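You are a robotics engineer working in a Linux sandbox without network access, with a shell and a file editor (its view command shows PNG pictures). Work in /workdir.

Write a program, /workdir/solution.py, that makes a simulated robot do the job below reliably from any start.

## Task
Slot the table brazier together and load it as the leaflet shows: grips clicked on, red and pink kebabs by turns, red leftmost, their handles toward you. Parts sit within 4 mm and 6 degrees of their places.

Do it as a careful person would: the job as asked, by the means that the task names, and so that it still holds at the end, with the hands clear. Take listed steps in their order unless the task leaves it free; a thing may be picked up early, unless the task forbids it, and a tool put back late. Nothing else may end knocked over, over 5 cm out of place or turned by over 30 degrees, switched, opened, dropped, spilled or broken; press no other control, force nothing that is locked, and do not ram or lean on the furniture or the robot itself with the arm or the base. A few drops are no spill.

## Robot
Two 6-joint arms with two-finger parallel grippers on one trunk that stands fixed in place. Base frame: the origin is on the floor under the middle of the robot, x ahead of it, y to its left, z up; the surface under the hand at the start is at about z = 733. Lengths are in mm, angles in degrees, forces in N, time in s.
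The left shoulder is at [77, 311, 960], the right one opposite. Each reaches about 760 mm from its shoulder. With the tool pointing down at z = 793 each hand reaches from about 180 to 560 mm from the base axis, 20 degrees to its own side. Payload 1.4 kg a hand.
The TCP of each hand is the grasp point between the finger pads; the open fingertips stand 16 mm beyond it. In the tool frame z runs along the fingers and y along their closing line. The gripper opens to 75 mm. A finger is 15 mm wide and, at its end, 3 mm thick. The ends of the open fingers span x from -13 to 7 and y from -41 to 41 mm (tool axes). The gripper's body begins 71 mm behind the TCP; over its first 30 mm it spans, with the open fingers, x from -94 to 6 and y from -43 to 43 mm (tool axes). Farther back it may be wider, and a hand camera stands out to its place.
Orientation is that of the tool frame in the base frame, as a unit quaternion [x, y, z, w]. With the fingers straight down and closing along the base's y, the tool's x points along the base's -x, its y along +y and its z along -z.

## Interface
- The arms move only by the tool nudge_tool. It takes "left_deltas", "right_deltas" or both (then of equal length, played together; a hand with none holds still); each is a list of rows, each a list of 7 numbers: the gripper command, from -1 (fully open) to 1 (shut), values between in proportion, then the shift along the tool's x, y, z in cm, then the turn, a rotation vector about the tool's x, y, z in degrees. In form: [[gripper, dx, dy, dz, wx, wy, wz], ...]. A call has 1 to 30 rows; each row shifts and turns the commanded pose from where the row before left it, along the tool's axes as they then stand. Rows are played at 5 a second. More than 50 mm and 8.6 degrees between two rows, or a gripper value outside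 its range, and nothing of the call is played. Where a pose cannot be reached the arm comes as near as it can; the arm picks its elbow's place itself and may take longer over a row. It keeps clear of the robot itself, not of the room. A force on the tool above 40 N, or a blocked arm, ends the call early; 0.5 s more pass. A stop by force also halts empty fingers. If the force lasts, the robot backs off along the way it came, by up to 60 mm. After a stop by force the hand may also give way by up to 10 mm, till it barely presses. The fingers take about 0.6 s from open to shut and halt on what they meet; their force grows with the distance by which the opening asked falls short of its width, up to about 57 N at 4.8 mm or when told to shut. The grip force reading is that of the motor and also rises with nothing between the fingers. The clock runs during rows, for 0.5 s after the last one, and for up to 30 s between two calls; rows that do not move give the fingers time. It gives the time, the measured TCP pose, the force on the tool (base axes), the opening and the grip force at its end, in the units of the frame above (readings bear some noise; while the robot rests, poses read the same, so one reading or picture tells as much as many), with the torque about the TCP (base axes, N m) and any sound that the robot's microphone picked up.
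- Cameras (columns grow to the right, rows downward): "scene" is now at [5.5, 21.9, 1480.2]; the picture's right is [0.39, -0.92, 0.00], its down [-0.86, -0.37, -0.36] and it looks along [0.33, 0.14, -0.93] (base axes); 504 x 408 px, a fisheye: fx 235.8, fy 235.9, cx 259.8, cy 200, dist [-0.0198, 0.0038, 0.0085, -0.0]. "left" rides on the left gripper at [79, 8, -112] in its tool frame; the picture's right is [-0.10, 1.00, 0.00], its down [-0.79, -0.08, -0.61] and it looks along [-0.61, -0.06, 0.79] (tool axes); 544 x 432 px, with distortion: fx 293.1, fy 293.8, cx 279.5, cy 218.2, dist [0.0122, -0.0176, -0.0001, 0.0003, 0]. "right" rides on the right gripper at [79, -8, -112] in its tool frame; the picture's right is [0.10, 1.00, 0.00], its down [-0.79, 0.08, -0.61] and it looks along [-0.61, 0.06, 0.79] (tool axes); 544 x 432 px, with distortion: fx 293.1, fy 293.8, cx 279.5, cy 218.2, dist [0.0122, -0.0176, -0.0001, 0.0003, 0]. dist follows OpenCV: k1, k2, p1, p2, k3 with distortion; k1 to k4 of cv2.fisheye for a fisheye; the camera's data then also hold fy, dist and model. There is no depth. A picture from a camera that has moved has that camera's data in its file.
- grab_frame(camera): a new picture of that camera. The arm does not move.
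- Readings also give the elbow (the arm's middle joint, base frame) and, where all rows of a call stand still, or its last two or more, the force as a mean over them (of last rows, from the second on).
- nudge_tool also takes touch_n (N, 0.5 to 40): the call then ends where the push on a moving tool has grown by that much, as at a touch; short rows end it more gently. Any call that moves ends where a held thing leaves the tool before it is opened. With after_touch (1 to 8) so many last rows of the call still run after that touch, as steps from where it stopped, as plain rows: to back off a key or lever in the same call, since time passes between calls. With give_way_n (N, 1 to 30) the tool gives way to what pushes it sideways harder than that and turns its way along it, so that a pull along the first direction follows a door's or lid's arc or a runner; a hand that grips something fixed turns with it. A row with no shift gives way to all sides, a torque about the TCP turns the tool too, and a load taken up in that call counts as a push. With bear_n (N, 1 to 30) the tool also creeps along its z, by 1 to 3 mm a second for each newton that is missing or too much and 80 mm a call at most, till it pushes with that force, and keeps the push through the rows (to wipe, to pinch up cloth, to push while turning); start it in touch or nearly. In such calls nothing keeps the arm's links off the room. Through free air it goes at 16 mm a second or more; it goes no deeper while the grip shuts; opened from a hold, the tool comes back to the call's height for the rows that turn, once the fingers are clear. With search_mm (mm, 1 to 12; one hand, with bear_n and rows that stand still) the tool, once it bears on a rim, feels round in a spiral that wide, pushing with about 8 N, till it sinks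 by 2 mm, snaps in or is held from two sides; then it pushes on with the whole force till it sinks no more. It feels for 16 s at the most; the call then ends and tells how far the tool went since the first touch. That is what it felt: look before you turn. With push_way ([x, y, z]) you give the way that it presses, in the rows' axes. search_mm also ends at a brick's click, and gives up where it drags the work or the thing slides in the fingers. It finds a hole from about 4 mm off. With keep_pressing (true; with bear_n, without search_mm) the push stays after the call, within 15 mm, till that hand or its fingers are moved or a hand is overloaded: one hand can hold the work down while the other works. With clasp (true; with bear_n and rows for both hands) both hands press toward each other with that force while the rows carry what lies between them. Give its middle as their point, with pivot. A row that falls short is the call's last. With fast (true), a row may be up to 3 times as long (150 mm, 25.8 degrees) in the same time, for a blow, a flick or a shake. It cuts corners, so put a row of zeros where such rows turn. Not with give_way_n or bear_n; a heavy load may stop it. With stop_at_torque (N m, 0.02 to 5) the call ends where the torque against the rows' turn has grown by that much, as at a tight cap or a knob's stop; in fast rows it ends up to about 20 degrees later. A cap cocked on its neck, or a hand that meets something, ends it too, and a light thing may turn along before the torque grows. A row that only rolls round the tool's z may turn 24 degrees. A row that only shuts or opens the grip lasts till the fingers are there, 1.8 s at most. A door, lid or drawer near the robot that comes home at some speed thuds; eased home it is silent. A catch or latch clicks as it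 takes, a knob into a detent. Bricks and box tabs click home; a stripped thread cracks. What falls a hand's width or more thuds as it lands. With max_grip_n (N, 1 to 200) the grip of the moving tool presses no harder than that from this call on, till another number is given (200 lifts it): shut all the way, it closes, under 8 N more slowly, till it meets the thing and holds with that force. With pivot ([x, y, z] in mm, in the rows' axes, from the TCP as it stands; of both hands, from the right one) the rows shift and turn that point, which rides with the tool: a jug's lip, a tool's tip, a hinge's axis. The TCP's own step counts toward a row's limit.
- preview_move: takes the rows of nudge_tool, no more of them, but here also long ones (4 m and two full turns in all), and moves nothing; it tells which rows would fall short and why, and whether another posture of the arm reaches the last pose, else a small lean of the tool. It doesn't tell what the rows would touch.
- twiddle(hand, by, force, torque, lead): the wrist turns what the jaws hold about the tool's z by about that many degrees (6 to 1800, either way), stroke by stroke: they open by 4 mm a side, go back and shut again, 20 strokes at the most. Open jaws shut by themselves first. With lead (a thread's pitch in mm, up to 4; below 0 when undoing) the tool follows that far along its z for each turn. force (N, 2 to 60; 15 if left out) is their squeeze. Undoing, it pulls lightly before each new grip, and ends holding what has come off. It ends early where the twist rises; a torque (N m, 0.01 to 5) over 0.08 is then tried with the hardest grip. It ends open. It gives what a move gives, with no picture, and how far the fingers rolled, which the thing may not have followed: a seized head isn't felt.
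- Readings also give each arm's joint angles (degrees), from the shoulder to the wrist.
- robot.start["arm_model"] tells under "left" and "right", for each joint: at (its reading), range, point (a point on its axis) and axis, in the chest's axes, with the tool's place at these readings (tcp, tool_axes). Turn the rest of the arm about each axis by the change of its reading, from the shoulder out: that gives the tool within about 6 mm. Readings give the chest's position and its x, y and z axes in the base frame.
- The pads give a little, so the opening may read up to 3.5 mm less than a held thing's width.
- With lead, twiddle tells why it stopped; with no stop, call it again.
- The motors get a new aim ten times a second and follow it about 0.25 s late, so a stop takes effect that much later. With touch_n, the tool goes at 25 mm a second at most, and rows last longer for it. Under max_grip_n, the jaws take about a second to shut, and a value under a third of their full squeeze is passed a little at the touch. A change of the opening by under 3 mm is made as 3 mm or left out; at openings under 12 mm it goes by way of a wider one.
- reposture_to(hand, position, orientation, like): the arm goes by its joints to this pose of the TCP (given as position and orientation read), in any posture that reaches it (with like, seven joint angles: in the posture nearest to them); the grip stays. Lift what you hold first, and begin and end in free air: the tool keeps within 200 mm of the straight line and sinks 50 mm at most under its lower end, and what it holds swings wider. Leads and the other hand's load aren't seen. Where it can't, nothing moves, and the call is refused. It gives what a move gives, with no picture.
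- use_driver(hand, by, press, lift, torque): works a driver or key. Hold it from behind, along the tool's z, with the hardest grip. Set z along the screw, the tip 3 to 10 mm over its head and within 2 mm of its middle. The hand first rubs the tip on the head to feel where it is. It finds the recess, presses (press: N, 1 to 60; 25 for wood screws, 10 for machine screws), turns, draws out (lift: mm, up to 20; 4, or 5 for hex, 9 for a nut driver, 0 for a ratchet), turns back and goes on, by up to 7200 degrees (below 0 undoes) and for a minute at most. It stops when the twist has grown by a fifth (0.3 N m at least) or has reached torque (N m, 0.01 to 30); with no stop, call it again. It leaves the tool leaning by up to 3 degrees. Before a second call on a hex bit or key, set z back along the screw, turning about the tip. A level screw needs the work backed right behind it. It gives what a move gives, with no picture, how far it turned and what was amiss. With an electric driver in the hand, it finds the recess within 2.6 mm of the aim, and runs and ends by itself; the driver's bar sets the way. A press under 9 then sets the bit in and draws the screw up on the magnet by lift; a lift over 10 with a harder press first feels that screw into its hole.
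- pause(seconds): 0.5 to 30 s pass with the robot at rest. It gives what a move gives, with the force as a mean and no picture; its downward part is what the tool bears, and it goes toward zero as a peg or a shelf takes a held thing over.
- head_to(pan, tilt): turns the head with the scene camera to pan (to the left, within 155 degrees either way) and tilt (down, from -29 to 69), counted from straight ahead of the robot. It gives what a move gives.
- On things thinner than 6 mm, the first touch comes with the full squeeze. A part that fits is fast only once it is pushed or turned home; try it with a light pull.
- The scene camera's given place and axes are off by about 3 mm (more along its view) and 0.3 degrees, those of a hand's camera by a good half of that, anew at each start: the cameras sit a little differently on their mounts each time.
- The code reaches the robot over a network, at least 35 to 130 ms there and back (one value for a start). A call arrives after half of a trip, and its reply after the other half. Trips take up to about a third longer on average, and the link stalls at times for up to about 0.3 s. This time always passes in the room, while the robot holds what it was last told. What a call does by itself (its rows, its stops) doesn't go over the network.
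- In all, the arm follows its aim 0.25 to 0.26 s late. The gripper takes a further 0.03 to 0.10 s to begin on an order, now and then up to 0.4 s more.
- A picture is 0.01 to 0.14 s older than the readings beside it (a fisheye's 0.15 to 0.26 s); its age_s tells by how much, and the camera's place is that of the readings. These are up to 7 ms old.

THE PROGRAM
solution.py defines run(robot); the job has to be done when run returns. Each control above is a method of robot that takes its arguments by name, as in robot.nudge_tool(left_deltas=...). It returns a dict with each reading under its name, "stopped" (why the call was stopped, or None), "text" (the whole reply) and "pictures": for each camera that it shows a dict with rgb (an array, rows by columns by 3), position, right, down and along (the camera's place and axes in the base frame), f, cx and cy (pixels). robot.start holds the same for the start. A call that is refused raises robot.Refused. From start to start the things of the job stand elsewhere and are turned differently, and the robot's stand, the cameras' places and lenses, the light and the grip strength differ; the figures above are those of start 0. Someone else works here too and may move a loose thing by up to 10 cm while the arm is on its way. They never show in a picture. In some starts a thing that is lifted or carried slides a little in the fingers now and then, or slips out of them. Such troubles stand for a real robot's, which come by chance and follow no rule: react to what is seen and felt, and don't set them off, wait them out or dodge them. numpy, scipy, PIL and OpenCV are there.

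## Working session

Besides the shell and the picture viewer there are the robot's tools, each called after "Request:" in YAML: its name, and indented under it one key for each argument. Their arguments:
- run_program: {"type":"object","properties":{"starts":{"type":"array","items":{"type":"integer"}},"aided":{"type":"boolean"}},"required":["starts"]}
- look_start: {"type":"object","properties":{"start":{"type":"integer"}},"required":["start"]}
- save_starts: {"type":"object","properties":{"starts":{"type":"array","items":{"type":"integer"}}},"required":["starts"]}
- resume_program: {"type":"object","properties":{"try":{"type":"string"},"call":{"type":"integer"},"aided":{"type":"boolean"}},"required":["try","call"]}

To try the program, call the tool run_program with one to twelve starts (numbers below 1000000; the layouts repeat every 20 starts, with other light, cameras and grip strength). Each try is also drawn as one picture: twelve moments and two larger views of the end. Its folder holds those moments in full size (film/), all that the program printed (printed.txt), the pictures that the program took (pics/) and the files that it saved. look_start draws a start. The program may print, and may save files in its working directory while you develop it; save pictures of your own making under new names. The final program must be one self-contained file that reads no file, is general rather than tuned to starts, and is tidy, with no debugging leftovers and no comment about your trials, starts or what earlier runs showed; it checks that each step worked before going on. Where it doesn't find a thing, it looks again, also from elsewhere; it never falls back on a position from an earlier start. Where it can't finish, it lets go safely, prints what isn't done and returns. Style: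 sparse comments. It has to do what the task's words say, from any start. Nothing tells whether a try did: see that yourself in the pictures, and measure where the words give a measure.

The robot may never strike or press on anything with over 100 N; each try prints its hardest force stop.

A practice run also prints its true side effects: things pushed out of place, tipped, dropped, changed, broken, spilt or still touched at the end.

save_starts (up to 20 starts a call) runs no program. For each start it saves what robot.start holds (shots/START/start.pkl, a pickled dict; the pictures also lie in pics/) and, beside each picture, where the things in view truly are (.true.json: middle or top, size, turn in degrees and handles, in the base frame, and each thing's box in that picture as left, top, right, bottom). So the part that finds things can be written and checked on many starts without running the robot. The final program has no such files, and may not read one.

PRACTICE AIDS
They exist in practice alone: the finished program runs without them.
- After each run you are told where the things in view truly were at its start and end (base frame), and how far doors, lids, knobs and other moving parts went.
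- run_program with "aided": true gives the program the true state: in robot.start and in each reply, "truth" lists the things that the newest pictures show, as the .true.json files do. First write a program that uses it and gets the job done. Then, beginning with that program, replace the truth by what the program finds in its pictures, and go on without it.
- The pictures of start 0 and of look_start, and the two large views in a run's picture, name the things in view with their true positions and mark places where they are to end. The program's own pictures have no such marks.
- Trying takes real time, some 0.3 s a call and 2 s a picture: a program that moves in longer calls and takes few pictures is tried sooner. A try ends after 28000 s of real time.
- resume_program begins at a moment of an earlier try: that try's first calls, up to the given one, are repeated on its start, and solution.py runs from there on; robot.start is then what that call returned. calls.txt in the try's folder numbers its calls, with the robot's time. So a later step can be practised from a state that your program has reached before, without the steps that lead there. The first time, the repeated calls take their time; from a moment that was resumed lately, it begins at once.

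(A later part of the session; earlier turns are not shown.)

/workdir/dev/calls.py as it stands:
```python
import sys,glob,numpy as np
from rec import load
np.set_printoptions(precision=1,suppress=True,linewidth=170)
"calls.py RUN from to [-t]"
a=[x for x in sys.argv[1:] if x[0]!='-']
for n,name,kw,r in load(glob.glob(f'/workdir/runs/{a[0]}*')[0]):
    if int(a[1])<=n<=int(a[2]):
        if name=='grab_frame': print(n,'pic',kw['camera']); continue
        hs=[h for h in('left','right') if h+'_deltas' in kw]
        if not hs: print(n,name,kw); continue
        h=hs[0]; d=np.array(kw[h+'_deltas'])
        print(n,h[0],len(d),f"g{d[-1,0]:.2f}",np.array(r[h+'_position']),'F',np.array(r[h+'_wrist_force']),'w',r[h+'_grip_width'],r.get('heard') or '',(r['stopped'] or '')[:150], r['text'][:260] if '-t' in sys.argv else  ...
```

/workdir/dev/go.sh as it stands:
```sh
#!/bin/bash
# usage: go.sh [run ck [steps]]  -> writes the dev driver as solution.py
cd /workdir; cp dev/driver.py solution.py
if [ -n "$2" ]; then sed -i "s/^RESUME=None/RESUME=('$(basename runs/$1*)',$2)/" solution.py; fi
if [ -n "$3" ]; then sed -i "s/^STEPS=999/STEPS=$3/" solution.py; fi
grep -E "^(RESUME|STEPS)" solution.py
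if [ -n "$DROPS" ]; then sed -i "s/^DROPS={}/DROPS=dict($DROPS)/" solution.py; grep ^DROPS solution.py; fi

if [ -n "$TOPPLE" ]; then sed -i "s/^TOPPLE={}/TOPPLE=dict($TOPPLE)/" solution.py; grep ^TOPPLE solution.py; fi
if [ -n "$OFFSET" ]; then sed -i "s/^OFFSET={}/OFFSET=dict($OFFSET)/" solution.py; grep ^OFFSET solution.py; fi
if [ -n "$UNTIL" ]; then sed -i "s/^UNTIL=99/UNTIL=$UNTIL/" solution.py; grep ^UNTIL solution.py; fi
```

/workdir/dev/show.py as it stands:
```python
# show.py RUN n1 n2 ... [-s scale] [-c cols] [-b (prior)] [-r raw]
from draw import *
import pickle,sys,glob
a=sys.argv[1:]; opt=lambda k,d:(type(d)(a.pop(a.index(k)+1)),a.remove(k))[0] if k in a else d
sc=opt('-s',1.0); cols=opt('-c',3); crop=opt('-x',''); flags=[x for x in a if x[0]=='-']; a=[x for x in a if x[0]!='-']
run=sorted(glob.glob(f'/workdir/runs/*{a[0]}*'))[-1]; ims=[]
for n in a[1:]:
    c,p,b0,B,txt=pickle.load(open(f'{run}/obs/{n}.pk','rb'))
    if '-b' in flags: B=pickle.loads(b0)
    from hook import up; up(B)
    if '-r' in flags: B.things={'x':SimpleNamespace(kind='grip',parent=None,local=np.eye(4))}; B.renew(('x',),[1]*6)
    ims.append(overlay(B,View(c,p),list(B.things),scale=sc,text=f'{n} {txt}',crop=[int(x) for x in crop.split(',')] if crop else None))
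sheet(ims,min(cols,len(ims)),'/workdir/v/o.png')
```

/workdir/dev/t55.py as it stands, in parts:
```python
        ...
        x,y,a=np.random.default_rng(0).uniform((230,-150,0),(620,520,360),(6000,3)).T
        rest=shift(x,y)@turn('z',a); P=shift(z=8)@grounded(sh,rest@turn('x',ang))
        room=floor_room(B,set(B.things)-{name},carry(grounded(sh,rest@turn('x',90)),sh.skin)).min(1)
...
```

```bash
cd /workdir; grep -h -A2 "choose.*red_kebab" runs/059_start22[0-3]/dev.log | grep -c . ; grep -h -A5 "choose.*red_kebab" runs/059_start22[0-3]/dev.log | grep closed | cut -c1-20 | tr '\n' ' '
sed -i "s/P=shift(z=8)@grounded(sh,rest@turn('x',ang))/P=shift(z=45 if 'kebab' in name else 8)@grounded(sh,rest@turn('x',ang))/" dev/driver.py; TOPPLE="pink_kebab=72,red_kebab=72" bash dev/go.sh
```

```text
59
    closed 14.7 [ 3.     closed 14.7 [ 1.     closed 14.7 [-1.     closed 15.0 [ 0.     closed 14.8 [ 0.     closed 14.8 [ 0.     closed 15.0 [-1.     closed 15.0 [ 1.     closed 14.8 [ 1.     closed 14.8 [ 0.     closed 15.0 [-1.     closed 14.8 [ 2.     closed 14.8 [ 2.     closed 14.8 [ 0.     closed 14.8 [ 1. RESUME=None
STEPS=999
TOPPLE=dict(pink_kebab=72,red_kebab=72)
```

Request:
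run_program:
  starts: [226,228,230,233]
  aided: true

```text
start 226: the program ran to its end; ended at 1082 s after 625 calls; force stops 0; side effects: none; picture: runs/062_start226/film.png
truly, at the start (base frame, mm): brazier base middle [488.0, 82.0, 747.0], turned -91.0 degrees; brazier end plate middle [500.0, 430.0, 801.0], turned -90.0 degrees; notched side plate middle [390.0, 430.0, 776.0], turned -90.0 degrees; brazier end plate middle [601.0, 370.0, 750.0], turned 76.0 degrees; notched side plate middle [445.0, 430.0, 776.0], turned -90.0 degrees; coal grate middle [286.0, 454.0, 749.0], turned -91.0 degrees; charcoal briquette middle [279.0, 224.0, 749.0], turned -100.0 degrees; charcoal briquette middle [249.0, 109.0, 749.0], turned -126.0 degrees; lamb cube kebab middle [448.0, -150.0, 751.0], turned -91.0 degrees; minced kebab middle [447.0, -244.0, 751.0], turned -91.0 degrees; lamb cube kebab middle [448.0, -197.0, 751.0], turned -91.0 degrees; minced kebab middle [445.0, -385.0, 751.0], turned -91.0 degrees; lamb cube kebab middle [445.0, -338.0, 751.0], turned -91.0 degrees; minced kebab middle [446.0, -291.0, 751.0], turned -91.0 degrees; wooden carrying grip middle [291.0, -44.0, 739.0], turned -136.0 degrees; wooden carrying grip middle [217.0, -283.0, 739.0], turned -33.0 degrees
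truly, at the end (base frame, mm): brazier base middle [474.0, 70.0, 747.0], turned -90.0 degrees; brazier end plate middle [473.0, 191.0, 803.0], turned -180.0 degrees; notched side plate middle [409.0, 70.0, 808.0], turned 90.0 degrees; brazier end plate middle [475.0, -52.0, 803.0], turned 0.0 degrees; notched side plate middle [539.0, 70.0, 808.0], turned 90.0 degrees; coal grate middle [473.0, 71.0, 791.0], turned -90.0 degrees; charcoal briquette middle [474.0, 138.0, 795.0], turned -90.0 degrees; charcoal briquette middle [472.0, 4.0, 795.0], turned -90.0 degrees; lamb cube kebab middle [439.0, 13.0, 839.0], turned -90.0 degrees; minced kebab middle [438.0, -25.0, 839.0], turned -90.0 degrees; lamb cube kebab middle [440.0, 164.0, 839.0], turned -90.0 degrees; minced kebab middle [438.0, 126.0, 839.0], turned -90.0 degrees; lamb cube kebab middle [439.0, 88.0, 839.0], turned -90.0 degrees; minced kebab middle [439.0, 50.0, 839.0], turned -90.0 degrees; wooden carrying grip middle [475.0, -52.0, 863.0], turned -180.0 degrees; wooden carrying grip middle [473.0, 191.0, 863.0], turned -180.0 degrees
setback: red_kebab3 has slipped out of the fingers
setback: pink_kebab1 has slipped out of the fingers
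red_kebab1 does not sit right
the brazier is assembled and loaded

start 228: the program ran to its end; ended at 1336 s after 731 calls; force stops 0; side effects: mangal cubed on the floor; picture: runs/062_start228/film.png
truly, at the start (base frame, mm): brazier base middle [519.0, 0.0, 747.0], turned -78.0 degrees; brazier end plate middle [550.0, 330.0, 801.0], turned -90.0 degrees; notched side plate middle [440.0, 330.0, 776.0], turned -90.0 degrees; brazier end plate middle [668.0, 365.0, 745.0], turned -57.0 degrees; notched side plate middle [495.0, 330.0, 776.0], turned -90.0 degrees; coal grate middle [346.0, 384.0, 749.0], turned -87.0 degrees; charcoal briquette middle [328.0, 198.0, 749.0], turned 99.0 degrees; charcoal briquette middle [316.0, 22.0, 749.0], turned 86.0 degrees; lamb cube kebab middle [535.0, -266.0, 751.0], turned -100.0 degrees; minced kebab middle [519.0, -358.0, 751.0], turned -100.0 degrees; lamb cube kebab middle [527.0, -312.0, 751.0], turned -100.0 degrees; minced kebab middle [496.0, -497.0, 751.0], turned -100.0 degrees; lamb cube kebab middle [503.0, -451.0, 751.0], turned -100.0 degrees; minced kebab middle [511.0, -405.0, 751.0], turned -100.0 degrees; wooden carrying grip middle [304.0, -88.0, 739.0], turned -142.0 degrees; wooden carrying grip middle [278.0, -228.0, 739.0], turned 148.0 degrees
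truly, at the end (base frame, mm): brazier base middle [486.0, 14.0, 747.0], turned -88.0 degrees; brazier end plate middle [482.0, 136.0, 803.0], turned -179.0 degrees; notched side plate middle [421.0, 13.0, 808.0], turned 92.0 degrees; brazier end plate middle [490.0, -108.0, 803.0], turned 1.0 degrees; notched side plate middle [551.0, 15.0, 808.0], turned 92.0 degrees; coal grate middle [486.0, 15.0, 791.0], turned -89.0 degrees; charcoal briquette middle [488.0, -54.0, 795.0], turned 91.0 degrees; charcoal briquette middle [484.0, 83.0, 795.0], turned 92.0 degrees; lamb cube kebab middle [450.0, 32.0, 839.0], turned -89.0 degrees; minced kebab middle [519.0, -358.0, 751.0], turned -100.0 degrees; lamb cube kebab middle [449.0, 109.0, 839.0], turned -89.0 degrees; minced kebab middle [496.0, -497.0, 751.0], turned -100.0 degrees; minced kebab middle [511.0, -405.0, 751.0], turned -100.0 degrees; wooden carrying grip middle [482.0, 136.0, 863.0], turned -179.0 degrees; wooden carrying grip middle [490.0, -108.0, 863.0], turned 1.0 degrees; enamel kebab tray middle [515.0, -382.0, 739.0], turned -100.0 degrees
setback: red_kebab3 has slipped out of the fingers
setback: no red_kebab found
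setback: no red_kebab found
setback: no red_kebab found
setback: no red_kebab found
setback: no red_kebab found
setback: no way to take a red_kebab to its place
setback: no red_kebab found
setback: no red_kebab found
not done: red_kebab3, pink_kebab1, pink_kebab2, pink_kebab3

start 230: the program ran to its end; ended at 1011 s after 635 calls; force stops 0; side effects: none; picture: runs/062_start230/film.png
truly, at the start (base frame, mm): brazier base middle [439.0, 113.0, 747.0], turned -93.0 degrees; brazier end plate middle [500.0, 430.0, 801.0], turned -90.0 degrees; notched side plate middle [390.0, 430.0, 776.0], turned -90.0 degrees; brazier end plate middle [652.0, 434.0, 795.0], turned 22.0 degrees; notched side plate middle [445.0, 430.0, 776.0], turned -90.0 degrees; coal grate middle [259.0, 447.0, 749.0], turned -89.0 degrees; charcoal briquette middle [264.0, 214.0, 749.0], turned -97.0 degrees; charcoal briquette middle [273.0, 75.0, 749.0], turned 124.0 degrees; lamb cube kebab middle [468.0, -134.0, 751.0], turned -96.0 degrees; minced kebab middle [459.0, -227.0, 751.0], turned -96.0 degrees; lamb cube kebab middle [463.0, -181.0, 751.0], turned -96.0 degrees; minced kebab middle [444.0, -368.0, 751.0], turned -96.0 degrees; lamb cube kebab middle [449.0, -321.0, 751.0], turned -96.0 degrees; minced kebab middle [454.0, -274.0, 751.0], turned -96.0 degrees; wooden carrying grip middle [269.0, -36.0, 739.0], turned -177.0 degrees; wooden carrying grip middle [249.0, -222.0, 739.0], turned 25.0 degrees
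truly, at the end (base frame, mm): brazier base middle [454.0, 100.0, 747.0], turned -87.0 degrees; brazier end plate middle [448.0, 222.0, 803.0], turned -177.0 degrees; notched side plate middle [390.0, 97.0, 808.0], turned 93.0 degrees; brazier end plate middle [462.0, -21.0, 804.0], turned 3.0 degrees; notched side plate middle [519.0, 104.0, 809.0], turned -87.0 degrees; coal grate middle [455.0, 101.0, 791.0], turned -87.0 degrees; charcoal briquette middle [458.0, 33.0, 795.0], turned -87.0 degrees; charcoal briquette middle [450.0, 169.0, 795.0], turned 93.0 degrees; lamb cube kebab middle [415.0, 193.0, 839.0], turned -87.0 degrees; minced kebab middle [417.0, 155.0, 839.0], turned -87.0 degrees; lamb cube kebab middle [420.0, 118.0, 839.0], turned -87.0 degrees; minced kebab middle [420.0, 79.0, 839.0], turned -87.0 degrees; lamb cube kebab middle [423.0, 42.0, 839.0], turned -87.0 degrees; minced kebab middle [425.0, 3.0, 839.0], turned -87.0 degrees; wooden carrying grip middle [448.0, 222.0, 863.0], turned -177.0 degrees; wooden carrying grip middle [462.0, -20.0, 863.0], turned 3.0 degrees
setback: red_kebab2 has slipped out of the fingers
setback: pink_kebab2 has slipped out of the fingers
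the brazier is assembled and loaded

start 233: the program ran to its end; ended at 232 s after 106 calls; force stops 0; side effects: none; picture: runs/062_start233/film.png
truly, at the start (base frame, mm): brazier base middle [493.0, 84.0, 747.0], turned -91.0 degrees; brazier end plate middle [484.0, 408.0, 801.0], turned 87.0 degrees; notched side plate middle [390.0, 430.0, 776.0], turned -90.0 degrees; brazier end plate middle [690.0, 450.0, 744.0], turned -127.0 degrees; notched side plate middle [445.0, 430.0, 776.0], turned -90.0 degrees; coal grate middle [263.0, 472.0, 749.0], turned -86.0 degrees; charcoal briquette middle [304.0, 217.0, 749.0], turned -64.0 degrees; charcoal briquette middle [312.0, -7.0, 749.0], turned 77.0 degrees; lamb cube kebab middle [471.0, -147.0, 751.0], turned -84.0 degrees; minced kebab middle [481.0, -240.0, 751.0], turned -84.0 degrees; lamb cube kebab middle [476.0, -194.0, 751.0], turned -84.0 degrees; minced kebab middle [494.0, -381.0, 751.0], turned -84.0 degrees; lamb cube kebab middle [490.0, -334.0, 751.0], turned -84.0 degrees; minced kebab middle [485.0, -287.0, 751.0], turned -84.0 degrees; wooden carrying grip middle [231.0, -12.0, 739.0], turned 81.0 degrees; wooden carrying grip middle [278.0, -148.0, 746.0], turned -64.0 degrees
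truly, at the end (base frame, mm): brazier base middle [480.0, 73.0, 747.0], turned -91.0 degrees; brazier end plate middle [483.0, 195.0, 804.0], turned -1.0 degrees; notched side plate middle [390.0, 430.0, 776.0], turned -90.0 degrees; brazier end plate middle [381.0, -48.0, 765.0], turned -151.0 degrees; notched side plate middle [445.0, 430.0, 776.0], turned -90.0 degrees; coal grate middle [263.0, 472.0, 749.0], turned -86.0 degrees; charcoal briquette middle [304.0, 217.0, 749.0], turned -64.0 degrees; charcoal briquette middle [310.0, -8.0, 749.0], turned 78.0 degrees; lamb cube kebab middle [471.0, -147.0, 751.0], turned -84.0 degrees; minced kebab middle [481.0, -240.0, 751.0], turned -84.0 degrees; lamb cube kebab middle [476.0, -194.0, 751.0], turned -84.0 degrees; minced kebab middle [494.0, -381.0, 751.0], turned -84.0 degrees; lamb cube kebab middle [490.0, -334.0, 751.0], turned -84.0 degrees; minced kebab middle [485.0, -287.0, 751.0], turned -84.0 degrees; wooden carrying grip middle [231.0, -12.0, 739.0], turned 81.0 degrees; wooden carrying grip middle [278.0, -148.0, 746.0], turned -64.0 degrees
setback: no way there
setback: no way there
setback: no way there
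setback: no way there
setback: no way there
setback: no way there
setback: no way there
setback: no way there
not done: grate, side_plate1, side_plate2, red_kebab1, red_kebab2, red_kebab3, pink_kebab1, pink_kebab2, pink_kebab3, briquette1, briquette2, grip1, grip2, end_plate1
```

```bash
cd /workdir/dev; python3 lg.py 062_start233 -p | cut -c1-200 | tail -60; cat ../src/f_motion.py | sed -n 1,200p
```

```text
  [21] L G:129/77/1.6 S1:49/90/1.2 S2:26/84/0.3
  [23] L S2:63/83/1.3 S1:57/81/0.9 Q2:22/97/1.4 B:19/96/0.6 T:7/73/0.6
  [25] L G:20/94/0.4 B:16/96/1.5 Q2:15/98/0.9 S2:37/86/0.8 Q1:13/100/0.6 S1:32/75/0.7
  [27] L Q2:20/97/0.7 S1:44/77/1.2 S2:43/81/0.8 B:19/87/1.2 r2:16/77/1.1 Q1:14/94/0.6
  [29] L G:32/100/0.5 S1:53/85/1.6 S2:49/86/0.9 Q2:18/98/0.3 B:14/82/0.2 T:8/84/0.3
  [34] L G:47/87/0.8 S1:48/83/1.7 S2:45/92/0.8
  [36] L G:18/85/0.9 S2:34/89/1.2 S1:28/87/0.5
  [38] L G:16/97/1.0 S2:43/80/1.5 Q2:16/100/0.9 S1:41/92/1.2
  [40] L B:24/91/0.6 r2:16/94/0.4 S2:26/92/0.3 r1:10/81/0.4
  end plates {'end_plate1': (0.6548602162486586), 'end_plate2': (0.6385107125415724)}
CK 40 clock 82 t=106
  slide [480.7 69.8] -91.34132802285035 [36. 28. 22.] [2.1]
  [43] L Q1:22/98/1.1 g1:17/75/0.7 T:10/92/1.9 B*:14/100/0.6
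  at grasp [-1.2 0.9 -0.3]
  closed 2.7 [-0.7 0.8 -0. 0. -0. -0.2]
  slid [-1.4 0.7 2. 0.3 0.7 0. ] [-0.4 -0.1 0.1 -0.4 -2.3 -0.5]
  [53] L Q1:24/90/1.0 g1:17/84/0.3 T:10/85/1.4 B*:15/100/0.8
CK 53 clock 113 t=131
  choose ('left', 'end_plate2') flat [-1.4 0. 103.9 0. 170. 0. ] 0.7
  [56] L G:93/84/0.7 E1:34/65/1.7 S1:47/96/0.8 E2*:43/73/0.5
  at grasp [0.2 -0.6 -0.1]
  closed 2.7 [-0.2 0.1 -0.4 0.3 -0. 0. ]
  [62] L G:91/85/1.5 E1:34/62/0.4 S2:48/89/1.5 E2*:37/85/1.0
  in hand 2.7 [-0.6 0. -0.1 -0.2 0.4 -0. ]
CK 62 clock 130 t=146
  put end_plate2 left ('end_plate', 0) [inf 0.3]
  [64] L E1:27/75/1.0 E2*:37/90/0.6 B*:16/85/0.8
  blind [-0.5 0.6 27.8 -0.1 0.3 -0.3]
  [67] L E1:23/58/0.6 S2:21/92/0.8 E2*:37/92/0.7 B*:16/79/0.7
  [68] R Q2:17/96/0.4 E2*:39/86/1.4 B*:13/83/0.4
  mouth [1.5 0.7 26.7 -0.1 -0.3 -0.2] [0.4 0.3 0.3 0.1 0.2 0.1]
  dip (0, 0) [0.3 0.2 11.9 0.2 -0.2 -0.2] [0.1 -0.1 1.9]
  down [0.5 0.4 -1.6 0.1 -0.2 -0.1] [0.3 0.1 1.4]
  [76] R E1:15/59/1.6 Q2:18/97/0.7 B:9/100/0.3 E2*:40/91/2.7
  placed [0.4 -0.1 -1.4 0.8 -0. 0.2]
CK 76 E2 clock 152 t=173
  choose ('left', 'end_plate1') skew [10.6 19.9 34.8 94.2 -32.8 -39. ] 12.9
  doubt {'left'} 0.71 0.71 False 0.25 [-0. 0. -0. -0.1 0. -0. ]
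  doubt {'left'} 0.71 0.71 False 1.0 [-0. 0.1 0. -0.3 0.1 0. ]
  [80] L E1*:53/70/1.3
  at grasp [1.5 1.4 1.8]
  closed 6.0 [1.5 0.3 -3.2 0.1 0.4 -1.1]
  [87] L E1*:57/90/2.0
  in hand 4.8 [2.3 0.9 1.1 -0.4 1. 0.1]
CK 87 E2 clock 173 t=189
  put end_plate1 left ('end_plate', 1) [inf inf]
  [90] L E2:25/79/3.1 p1:18/83/2.3 T:11/52/0.7 E1*:57/84/1.5
  [93] R E2:26/96/1.7 B:15/96/1.6 T:13/88/0.4 E1*:44/86/2.4
  [95] R E2:27/86/1.5 B:15/88/1.1 T:13/90/0.5 E1*:46/89/0.9
  taking [1.6 -0. 1.3]
  closed 2.7 [0.4 -0.3 0.5 0.1 -0.1 0. ]
  !! f_motion.Setback: no way there carry_on:34 carry_on:308 hand_over:161 park:269 travel:255
  !! f_motion.Setback: no way there __enter__:141 keeping_high:236 park:269 travel:255
  !! f_motion.Setback: no way there __enter__:141 keeping_high:236 park:269 travel:255
  !! f_motion.Setback: no way there __enter__:141 keeping_high:236 park:269 travel:255
  !! f_motion.Setback: no way there __enter__:141 keeping_high:236 park:269 travel:255
  !! f_motion.Setback: no way there __enter__:141 keeping_high:236 park:269 travel:255
  !! f_motion.Setback: no way there __enter__:141 keeping_high:236 park:269 travel:255
  !! f_motion.Setback: no way there __enter__:141 keeping_high:236 park:269 travel:255
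CK 106 end t=272
from e_search import *  # DEV


# ---------------------------------------------------------------- motion

class Setback(Exception):
    """A step did not work out; the job looks again and retries."""


class Lost(Setback):
    """A thing is not where it was believed to be."""

    def __init__(self, name):
        super().__init__(f"lost sight of {name}")
        self.name = name


PARKED = dict(left=np.array([56.0, -25, 28, 80, 0, 0]), right=np.array([-42.0, -25, 28, 80, 0, 0]))
JOINT_FRICTION = np.array([0.03, 0.24, 0.08, 0.22, 0.24, 0.26])
JOINT_GIVE = np.array([0.17, 0.17, 0.17, 4.0, 4.0, 4.0])


def inside(shape, points, reach=60.0):
    """Distance of points from a shape, both in its frame; exact only below `reach`."""
    flat = points.reshape(-1, 3).astype(np.float32)
    out = np.full(len(flat), reach, np.float32)
    near = np.flatnonzero(((flat > shape.corners.min(0) - reach) & (flat < shape.corners.max(0) + reach)).all(1))
    if len(near):
        planes, ends, flat = shape.planes.astype(np.float32), np.cumsum(shape.counts), flat[near].T
        heights = [(planes[a:b, :3] @ flat + planes[a:b, 3:]).max(0) for a, b in zip(ends - shape.counts, ends)]
        out[near] = np.minimum(np.min(heights, 0), reach)
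    return out.reshape(points.shape[:-1])


def distance_to(belief, names, points, reach=60.0):
    flat = points.reshape(-1, 3).astype(np.float32)
    low, high, out = flat.min(0), flat.max(0), np.full(len(flat), reach, np.float32)
    for name in names:
        T, s = belief.pose(name), belief.shape(name)
        middle = carry(T, [s.middle])[0]
        if norm(middle - np.clip(middle, low, high)) < s.radius + reach:
            T = inv(T).astype(np.float32)
            out = np.minimum(out, inside(s, flat @ T[:3, :3].T + T[:3, 3], reach))
    return out.reshape(points.shape[:-1])


def body_room(points):
    """Distance of points from the robot's trunk, deck and shoulders, less the margin that the arms keep."""
    x, y, z = np.moveaxis(points, -1, 0)
    deck = np.max([x - DECK[0] - 15, np.abs(y) - DECK[1] - 12, z - DECK[2] + 8], 0)
    return np.min([np.hypot(x + 10, y) - 90, deck, np.maximum(np.hypot(x - 75, np.abs(y) - 300) - 54, z - 1000)], 0)


def clearance(belief, hand, tools, opening=None, ignore=(), loads=None, reach=40.0, sink=0.0):
    """Least distance of the hand, its arm and what it holds from everything else, for each tool pose."""
    if loads is None:
        loads = {name: belief.relative(name, hand)[0] for name in belief.held(hand)}
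    shape = hand_shape(hand, round(belief.opening[hand] if opening is None else opening))
    skin = np.vstack([shape.skin] + [carry(T, belief.shape(name).skin) for name, T in loads.items()])
    points = carry(tools, skin)
    names = [n for n in list(belief.things) + [OTHER[hand]] if n not in ignore and n not in loads]
    sparse, own, (right, left) = points[..., ::5, :], arm_spheres(hand, tools), belief.fence
    as_read = carry(forward(hand, belief.solve(hand, tools)[0]), np.vstack([shape.corners, skin[::7]]))
    gaps = [distance_to(belief, names, points, reach), points[..., 2] - belief.floor + sink * (skin[:, 2] > -20),
            body_room(as_read), body_room(own[..., 6:, :]) - ARM_RADII[6:] + 10,
            sparse[..., 1] - right, left - sparse[..., 1], own[..., 1] - ARM_RADII - right,
            distance_to(belief, names, own, reach + 55) - ARM_RADII, own[..., 2] - ARM_RADII - TABLE,
            norm(sparse[..., None, :] - own[..., None, :2, :]).min(-1) - 35]
    if reach < 20:
        theirs = np.vstack([carry(belief.pose(name), belief.shape(name).skin) for name in names])
        theirs = theirs[norm(theirs[:, None] - tools[..., :3, 3].reshape(-1, 3)[::7]).min(1) < 200]
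        gaps += [inside(shape, carry(inv(tools), theirs), reach)] * (len(theirs) > 0)
    if OTHER[hand] not in ignore:
        other = arm_spheres(OTHER[hand], belief.pose(OTHER[hand]))
        gaps += [(norm(sparse[..., None, :] - other) - ARM_RADII).min(-1),
                 (norm(own[..., None, :] - other) - ARM_RADII - ARM_RADII[:, None]).min(-1)]
    return np.min([g.min(-1) for g in gaps], 0)


def effort(hand, a, b):
    """Roughly the seconds that a move between two sets of joint angles takes."""
    A, B = forward(hand, a), forward(hand, b)
    return np.maximum(norm(A[..., :3, 3] - B[..., :3, 3]) / 200, norm(a - b) / 45)


def plan_path(belief, hand, goal, margin=22.0):
    """Motor angles from here to the goal by a lazy roadmap search, or None."""
    start = belief.joints[hand]
    ends = belief.true_tool(hand, np.array([start, goal]))
    room = clearance(belief, hand, ends)

    def free(joints):
        tools = belief.true_tool(hand, joints)
        away = norm(tools[:, None, :3, 3] - ends[:, :3, 3])
        needed = np.minimum(margin, (room - 2.5 + 0.12 * away).min(1))
        return clearance(belief, hand, tools, reach=margin + 5) >= needed

    def joined(a, b):
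        path = np.linspace(a, b, int(effort(hand, a, b) * 12) + 3)[1:-1]
        return free(path[::3]).all() and free(path).all()

    if joined(start, goal):
        return [goal]
    rng = np.random.default_rng(1)
    for count in (60, 250):
        share = np.r_[np.zeros(4), np.ones(4), np.clip(rng.uniform(-0.2, 1.2, count), 0, 1)]
        offsets = np.c_[rng.normal(-20, 50, count), rng.normal(0, 50, count), rng.uniform(0, 220, count)]
        offsets = np.vstack([np.outer([30, 60, 100, 150] * 2, UP), offsets])
        tilts = np.vstack([np.zeros((8, 6)), np.c_[np.zeros((count, 3)), rng.normal(0, count / 15 + 8, (count, 3))]])
        tools = shift(*offsets.T) @ belief.true_tool(hand, start + share[:, None] * (goal - start)) @ from_vector(tilts)
        nodes, spare = belief.solve(hand, tools)
        nodes = nodes[spare > 2]
        nodes = np.vstack([start, goal, nodes[free(nodes)] if len(nodes) else nodes])
        cost = effort(hand, nodes[:, None], nodes[None]) + 0.3
        cost[0, 1] = cost[1, 0] = np.inf
        checked = set()
        while len(checked) < 150:
            length, before = dijkstra(np.where(np.isfinite(cost), cost, 0), indices=1, return_predecessors=True)
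            if not np.isfinite(length[0]):
                break
            route = [0]
            while route[-1] != 1:
                route.append(before[route[-1]])
            for i, j in zip(route, route[1:]):
                if (i, j) not in checked:
                    checked.add((i, j))
                    if not joined(nodes[i], nodes[j]):
                        cost[i, j] = cost[j, i] = np.inf
                        break
            else:
                return list(nodes[route[1:]])
    return None


class Rig:
    """The robot's arms and cameras, tied to the belief."""

    def __init__(self, robot):
        self.robot, self.belief, self.heard = robot, Belief(), ""
        self.tool, self.lens, self.aim, self.command, self.drag, self.trim, self.asked = ({} for _ in range(7))
        self.take(robot.start)
        for camera, picture in robot.start["pictures"].items():
            self.mount(camera, picture)
        for hand in HANDS:
            self.aim[hand] = self.command[hand] = self.belief.joints[hand]
            self.drag[hand], self.trim[hand], self.asked[hand] = np.zeros(6), np.zeros(6), 75.0

    def take(self, reply):
        self.reply = reply
        self.heard += str(reply.get("heard") or "")
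        for hand in HANDS:
            T = shift(*reply[hand + "_position"])
            T[:3, :3] = Rotation.from_quat(reply[hand + "_orientation"]).as_matrix()
            self.tool[hand] = T
            self.belief.read(hand, T, reply[hand + "_grip_width"])
        return reply

    def mount(self, camera, picture):
        C = frame(picture["right"], picture["down"], picture["along"], picture["position"])
        C[:3, :3] = Rotation.from_matrix(C[:3, :3]).as_matrix()
        if camera in HANDS:
            C = inv(self.tool[camera]) @ C
            if norm(C[:3, 3] - CAMERA_PLACE[camera]) < 4:
                C[:3, 3] = CAMERA_PLACE[camera]
        self.belief.mounts[camera], self.lens[camera] = C, View(camera, picture)

    def picture(self, camera):
        picture = self.robot.grab_frame(camera=camera)["pictures"][camera]
        if camera not in HANDS:
            self.mount(camera, picture)
        return View(camera, picture)

    def play(self, hand, commands, **options):
        """Sends the steps between commanded motor angles as rows. Returns why the move was stopped, or None."""
        far, angle = gap(forward(hand, commands[:-1]), forward(hand, commands[1:]))
        counts = np.maximum(far / 47, angle / 8).astype(int) + 1
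        pieces = [np.linspace(a, b, n, False) for a, b, n in zip(commands, commands[1:], counts)]
        poses = forward(hand, np.vstack(pieces + [commands[-1]]))
        steps = to_vector(inv(poses[:-1]) @ poses[1:]) * (0.1, 0.1, 0.1, 1, 1, 1)
        rows = np.c_[np.full(len(steps), 1 - self.asked[hand] / 37.5), steps].tolist()
        for k in range(0, len(rows), 30):
            try:
                reply = self.take(self.robot.nudge_tool(**{hand + "_deltas": rows[k:k + 30]}, **options))
                stopped = reply["stopped"] or "out of reach" * ("out of reach" in reply["text"])
            except self.robot.Refused:
                stopped = "refused"
            if stopped:
                self.take_over(hand)
                return stopped
        return None

    def take_over(self, hand):
        """Goes on from where the robot itself has left the hand."""
        self.aim[hand], self.trim[hand] = self.belief.joints[hand], np.zeros(6)
        self.command[hand] = self.aim[hand] + self.lead(hand, self.aim[hand]) + self.drag[hand]

    def lead(self, hand, joints):
        """What the command needs beyond the motor angles to bear the load."""
        return self.trim[hand] - JOINT_GIVE * self.belief.torques(hand, joints, links=False)
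```

```bash
cd /workdir/dev; sed -n '/def travel/,/def glide/p' ../src/f_motion.py; cat t12.py | head -30; python3 calls.py 062_start233 88 106 | cut -c1-140; ls ../runs/062_start233/*.pk; python3 show.py 062_start233 90 93 95 -s 1 -c 3
```

```text
    def travel(self, hand, goal, margin=22.0):
        """Free move around everything, to motor angles."""
        if norm(goal - self.belief.joints[hand]) < 0.3:
            return
        path = plan_path(self.belief, hand, goal, margin)
        if path is None:
            raise Setback("no way there")
        if self.follow(hand, path, 150 if self.belief.held(hand) else 220):
            raise Setback("the move was stopped")
        if gap(self.tool[hand], forward(hand, goal))[0] > 20:
            raise Setback("the arm fell short")

    def go(self, hand, T, margin=22.0):
        goal, spare = self.belief.solve(hand, T)
        if spare < 0:
            raise Setback("out of reach")
        self.travel(hand, goal, margin)

    def park(self, hand):
        if norm(PARKED[hand] - self.belief.joints[hand]) > 4:
            self.travel(hand, PARKED[hand])

    def glide(self, hand, T, speed=80.0, within=None, **options):
from mock import *
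from j_job import *
def load(run,n):
    R=Job(Mock(19)); R.__dict__.update(pickle.load(open(glob.glob(f'/workdir/runs/{run}*/ck{n}.pk')[0],'rb'))); return R
import glob
def why(B,h,name,T,G,rise=0,top=8):
    tools=T@G.pose; lifted=shift(z=np.maximum(headroom(B,name,T,tools),np.maximum(G.lift,rise)))@tools
    c=awkwardness(B,h,tools,lifted)+G.cost
    for k in np.argsort(c)[:top]:
        if np.isfinite(c[k]):
            pts=carry(np.array([tools[k],lifted[k]]),hand_shape(h,G.opening[k]).skin)
            d={n:distance_to(B,[n],pts).min().round(1) for n in B.things if n!=name}
            print(h,k,c[k].round(1),G.pose[k][:3,3],G.pose[k][:3,2],'low',lowest(h,tools[k:k+1],G.opening[k:k+1]),{n:float(v) for n,v in d.items() if v<9},clearance(B,h,np.array([tools[k],lifted[k]]),G.opening[k],(name,OTHER[h]),{},12,12))
if __name__=='__main__':
    R=load('021',205); B=R.belief; name='briquette1'
    for h in HANDS:
        why(B,h,name,B.pose(name),grasps_at(h,'briquette',B.pose(name)),top=3)
        for p in R.places(STAGES[3]): why(B,h,name,B.pose('base')@p.pose,grasps('briquette'),90,4)
88 l 30 g1.00 [343.1  22.9 948.2] F [-0.6 -3.1 -5.3] w 4.8   
89 l 1 g1.00 [343.1  22.9 948.1] F [-0.7 -3.2 -4.6] w 4.8   
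90 pic left
91 r 1 g0.36 [ 165.6 -393.3 1002.8] F [-1.5  1.1 -1.3] w 23.7   
92 r 13 g0.36 [ 387.4  -60.9 1042.6] F [ 2.3 -0.2  1.2] w 23.7   
93 pic right
94 r 2 g0.36 [ 388.6  -55.  1032.9] F [-0.3 -0.8  2.4] w 23.7   
95 pic right
96 r 8 g0.36 [390.1 -31.3 999.5] F [ 0.4 -0.7  1.1] w 23.7   
97 r 1 g1.00 [389.2 -31.3 998.4] F [ 1.1 -0.5  1.5] w 2.7   
98 r 2 g1.00 [ 390.   -30.4 1001. ] F [-1.7 -0.9 -4.4] w 2.7   
99 l 3 g1.00 [344.1  24.  949. ] F [ 0.5 -2.5  0.4] w 4.8   
100 l 1 g0.47 [344.3  23.1 950.9] F [0.3 0.8 2. ] w 19.8   
101 l 6 g0.47 [306.9  16.6 960.2] F [1.3 3.4 0.5] w 19.8   
102 r 19 g1.00 [390.4 -29.4 877.5] F [ 1.1 -0.8  0.6] w 2.7   
103 r 3 g1.00 [390.3 -32.1 872.8] F [ 1.1 -0.5 -0.2] w 2.7   
104 r 1 g0.36 [391.  -30.7 874.5] F [ 3.4  0.1 -2.3] w 23.7   
105 r 7 g0.36 [393.2 -31.9 935.1] F [-0.4  1.2 -2.8] w 23.7   
106 r 15 g0.36 [ 166.1 -393.1 1003.5] F [ 1.9 -0.6  2. ] w 23.7   
../runs/062_start233/ck0.pk
../runs/062_start233/ck106.pk
../runs/062_start233/ck40.pk
../runs/062_start233/ck53.pk
../runs/062_start233/ck62.pk
../runs/062_start233/ck76.pk
../runs/062_start233/ck87.pk
```

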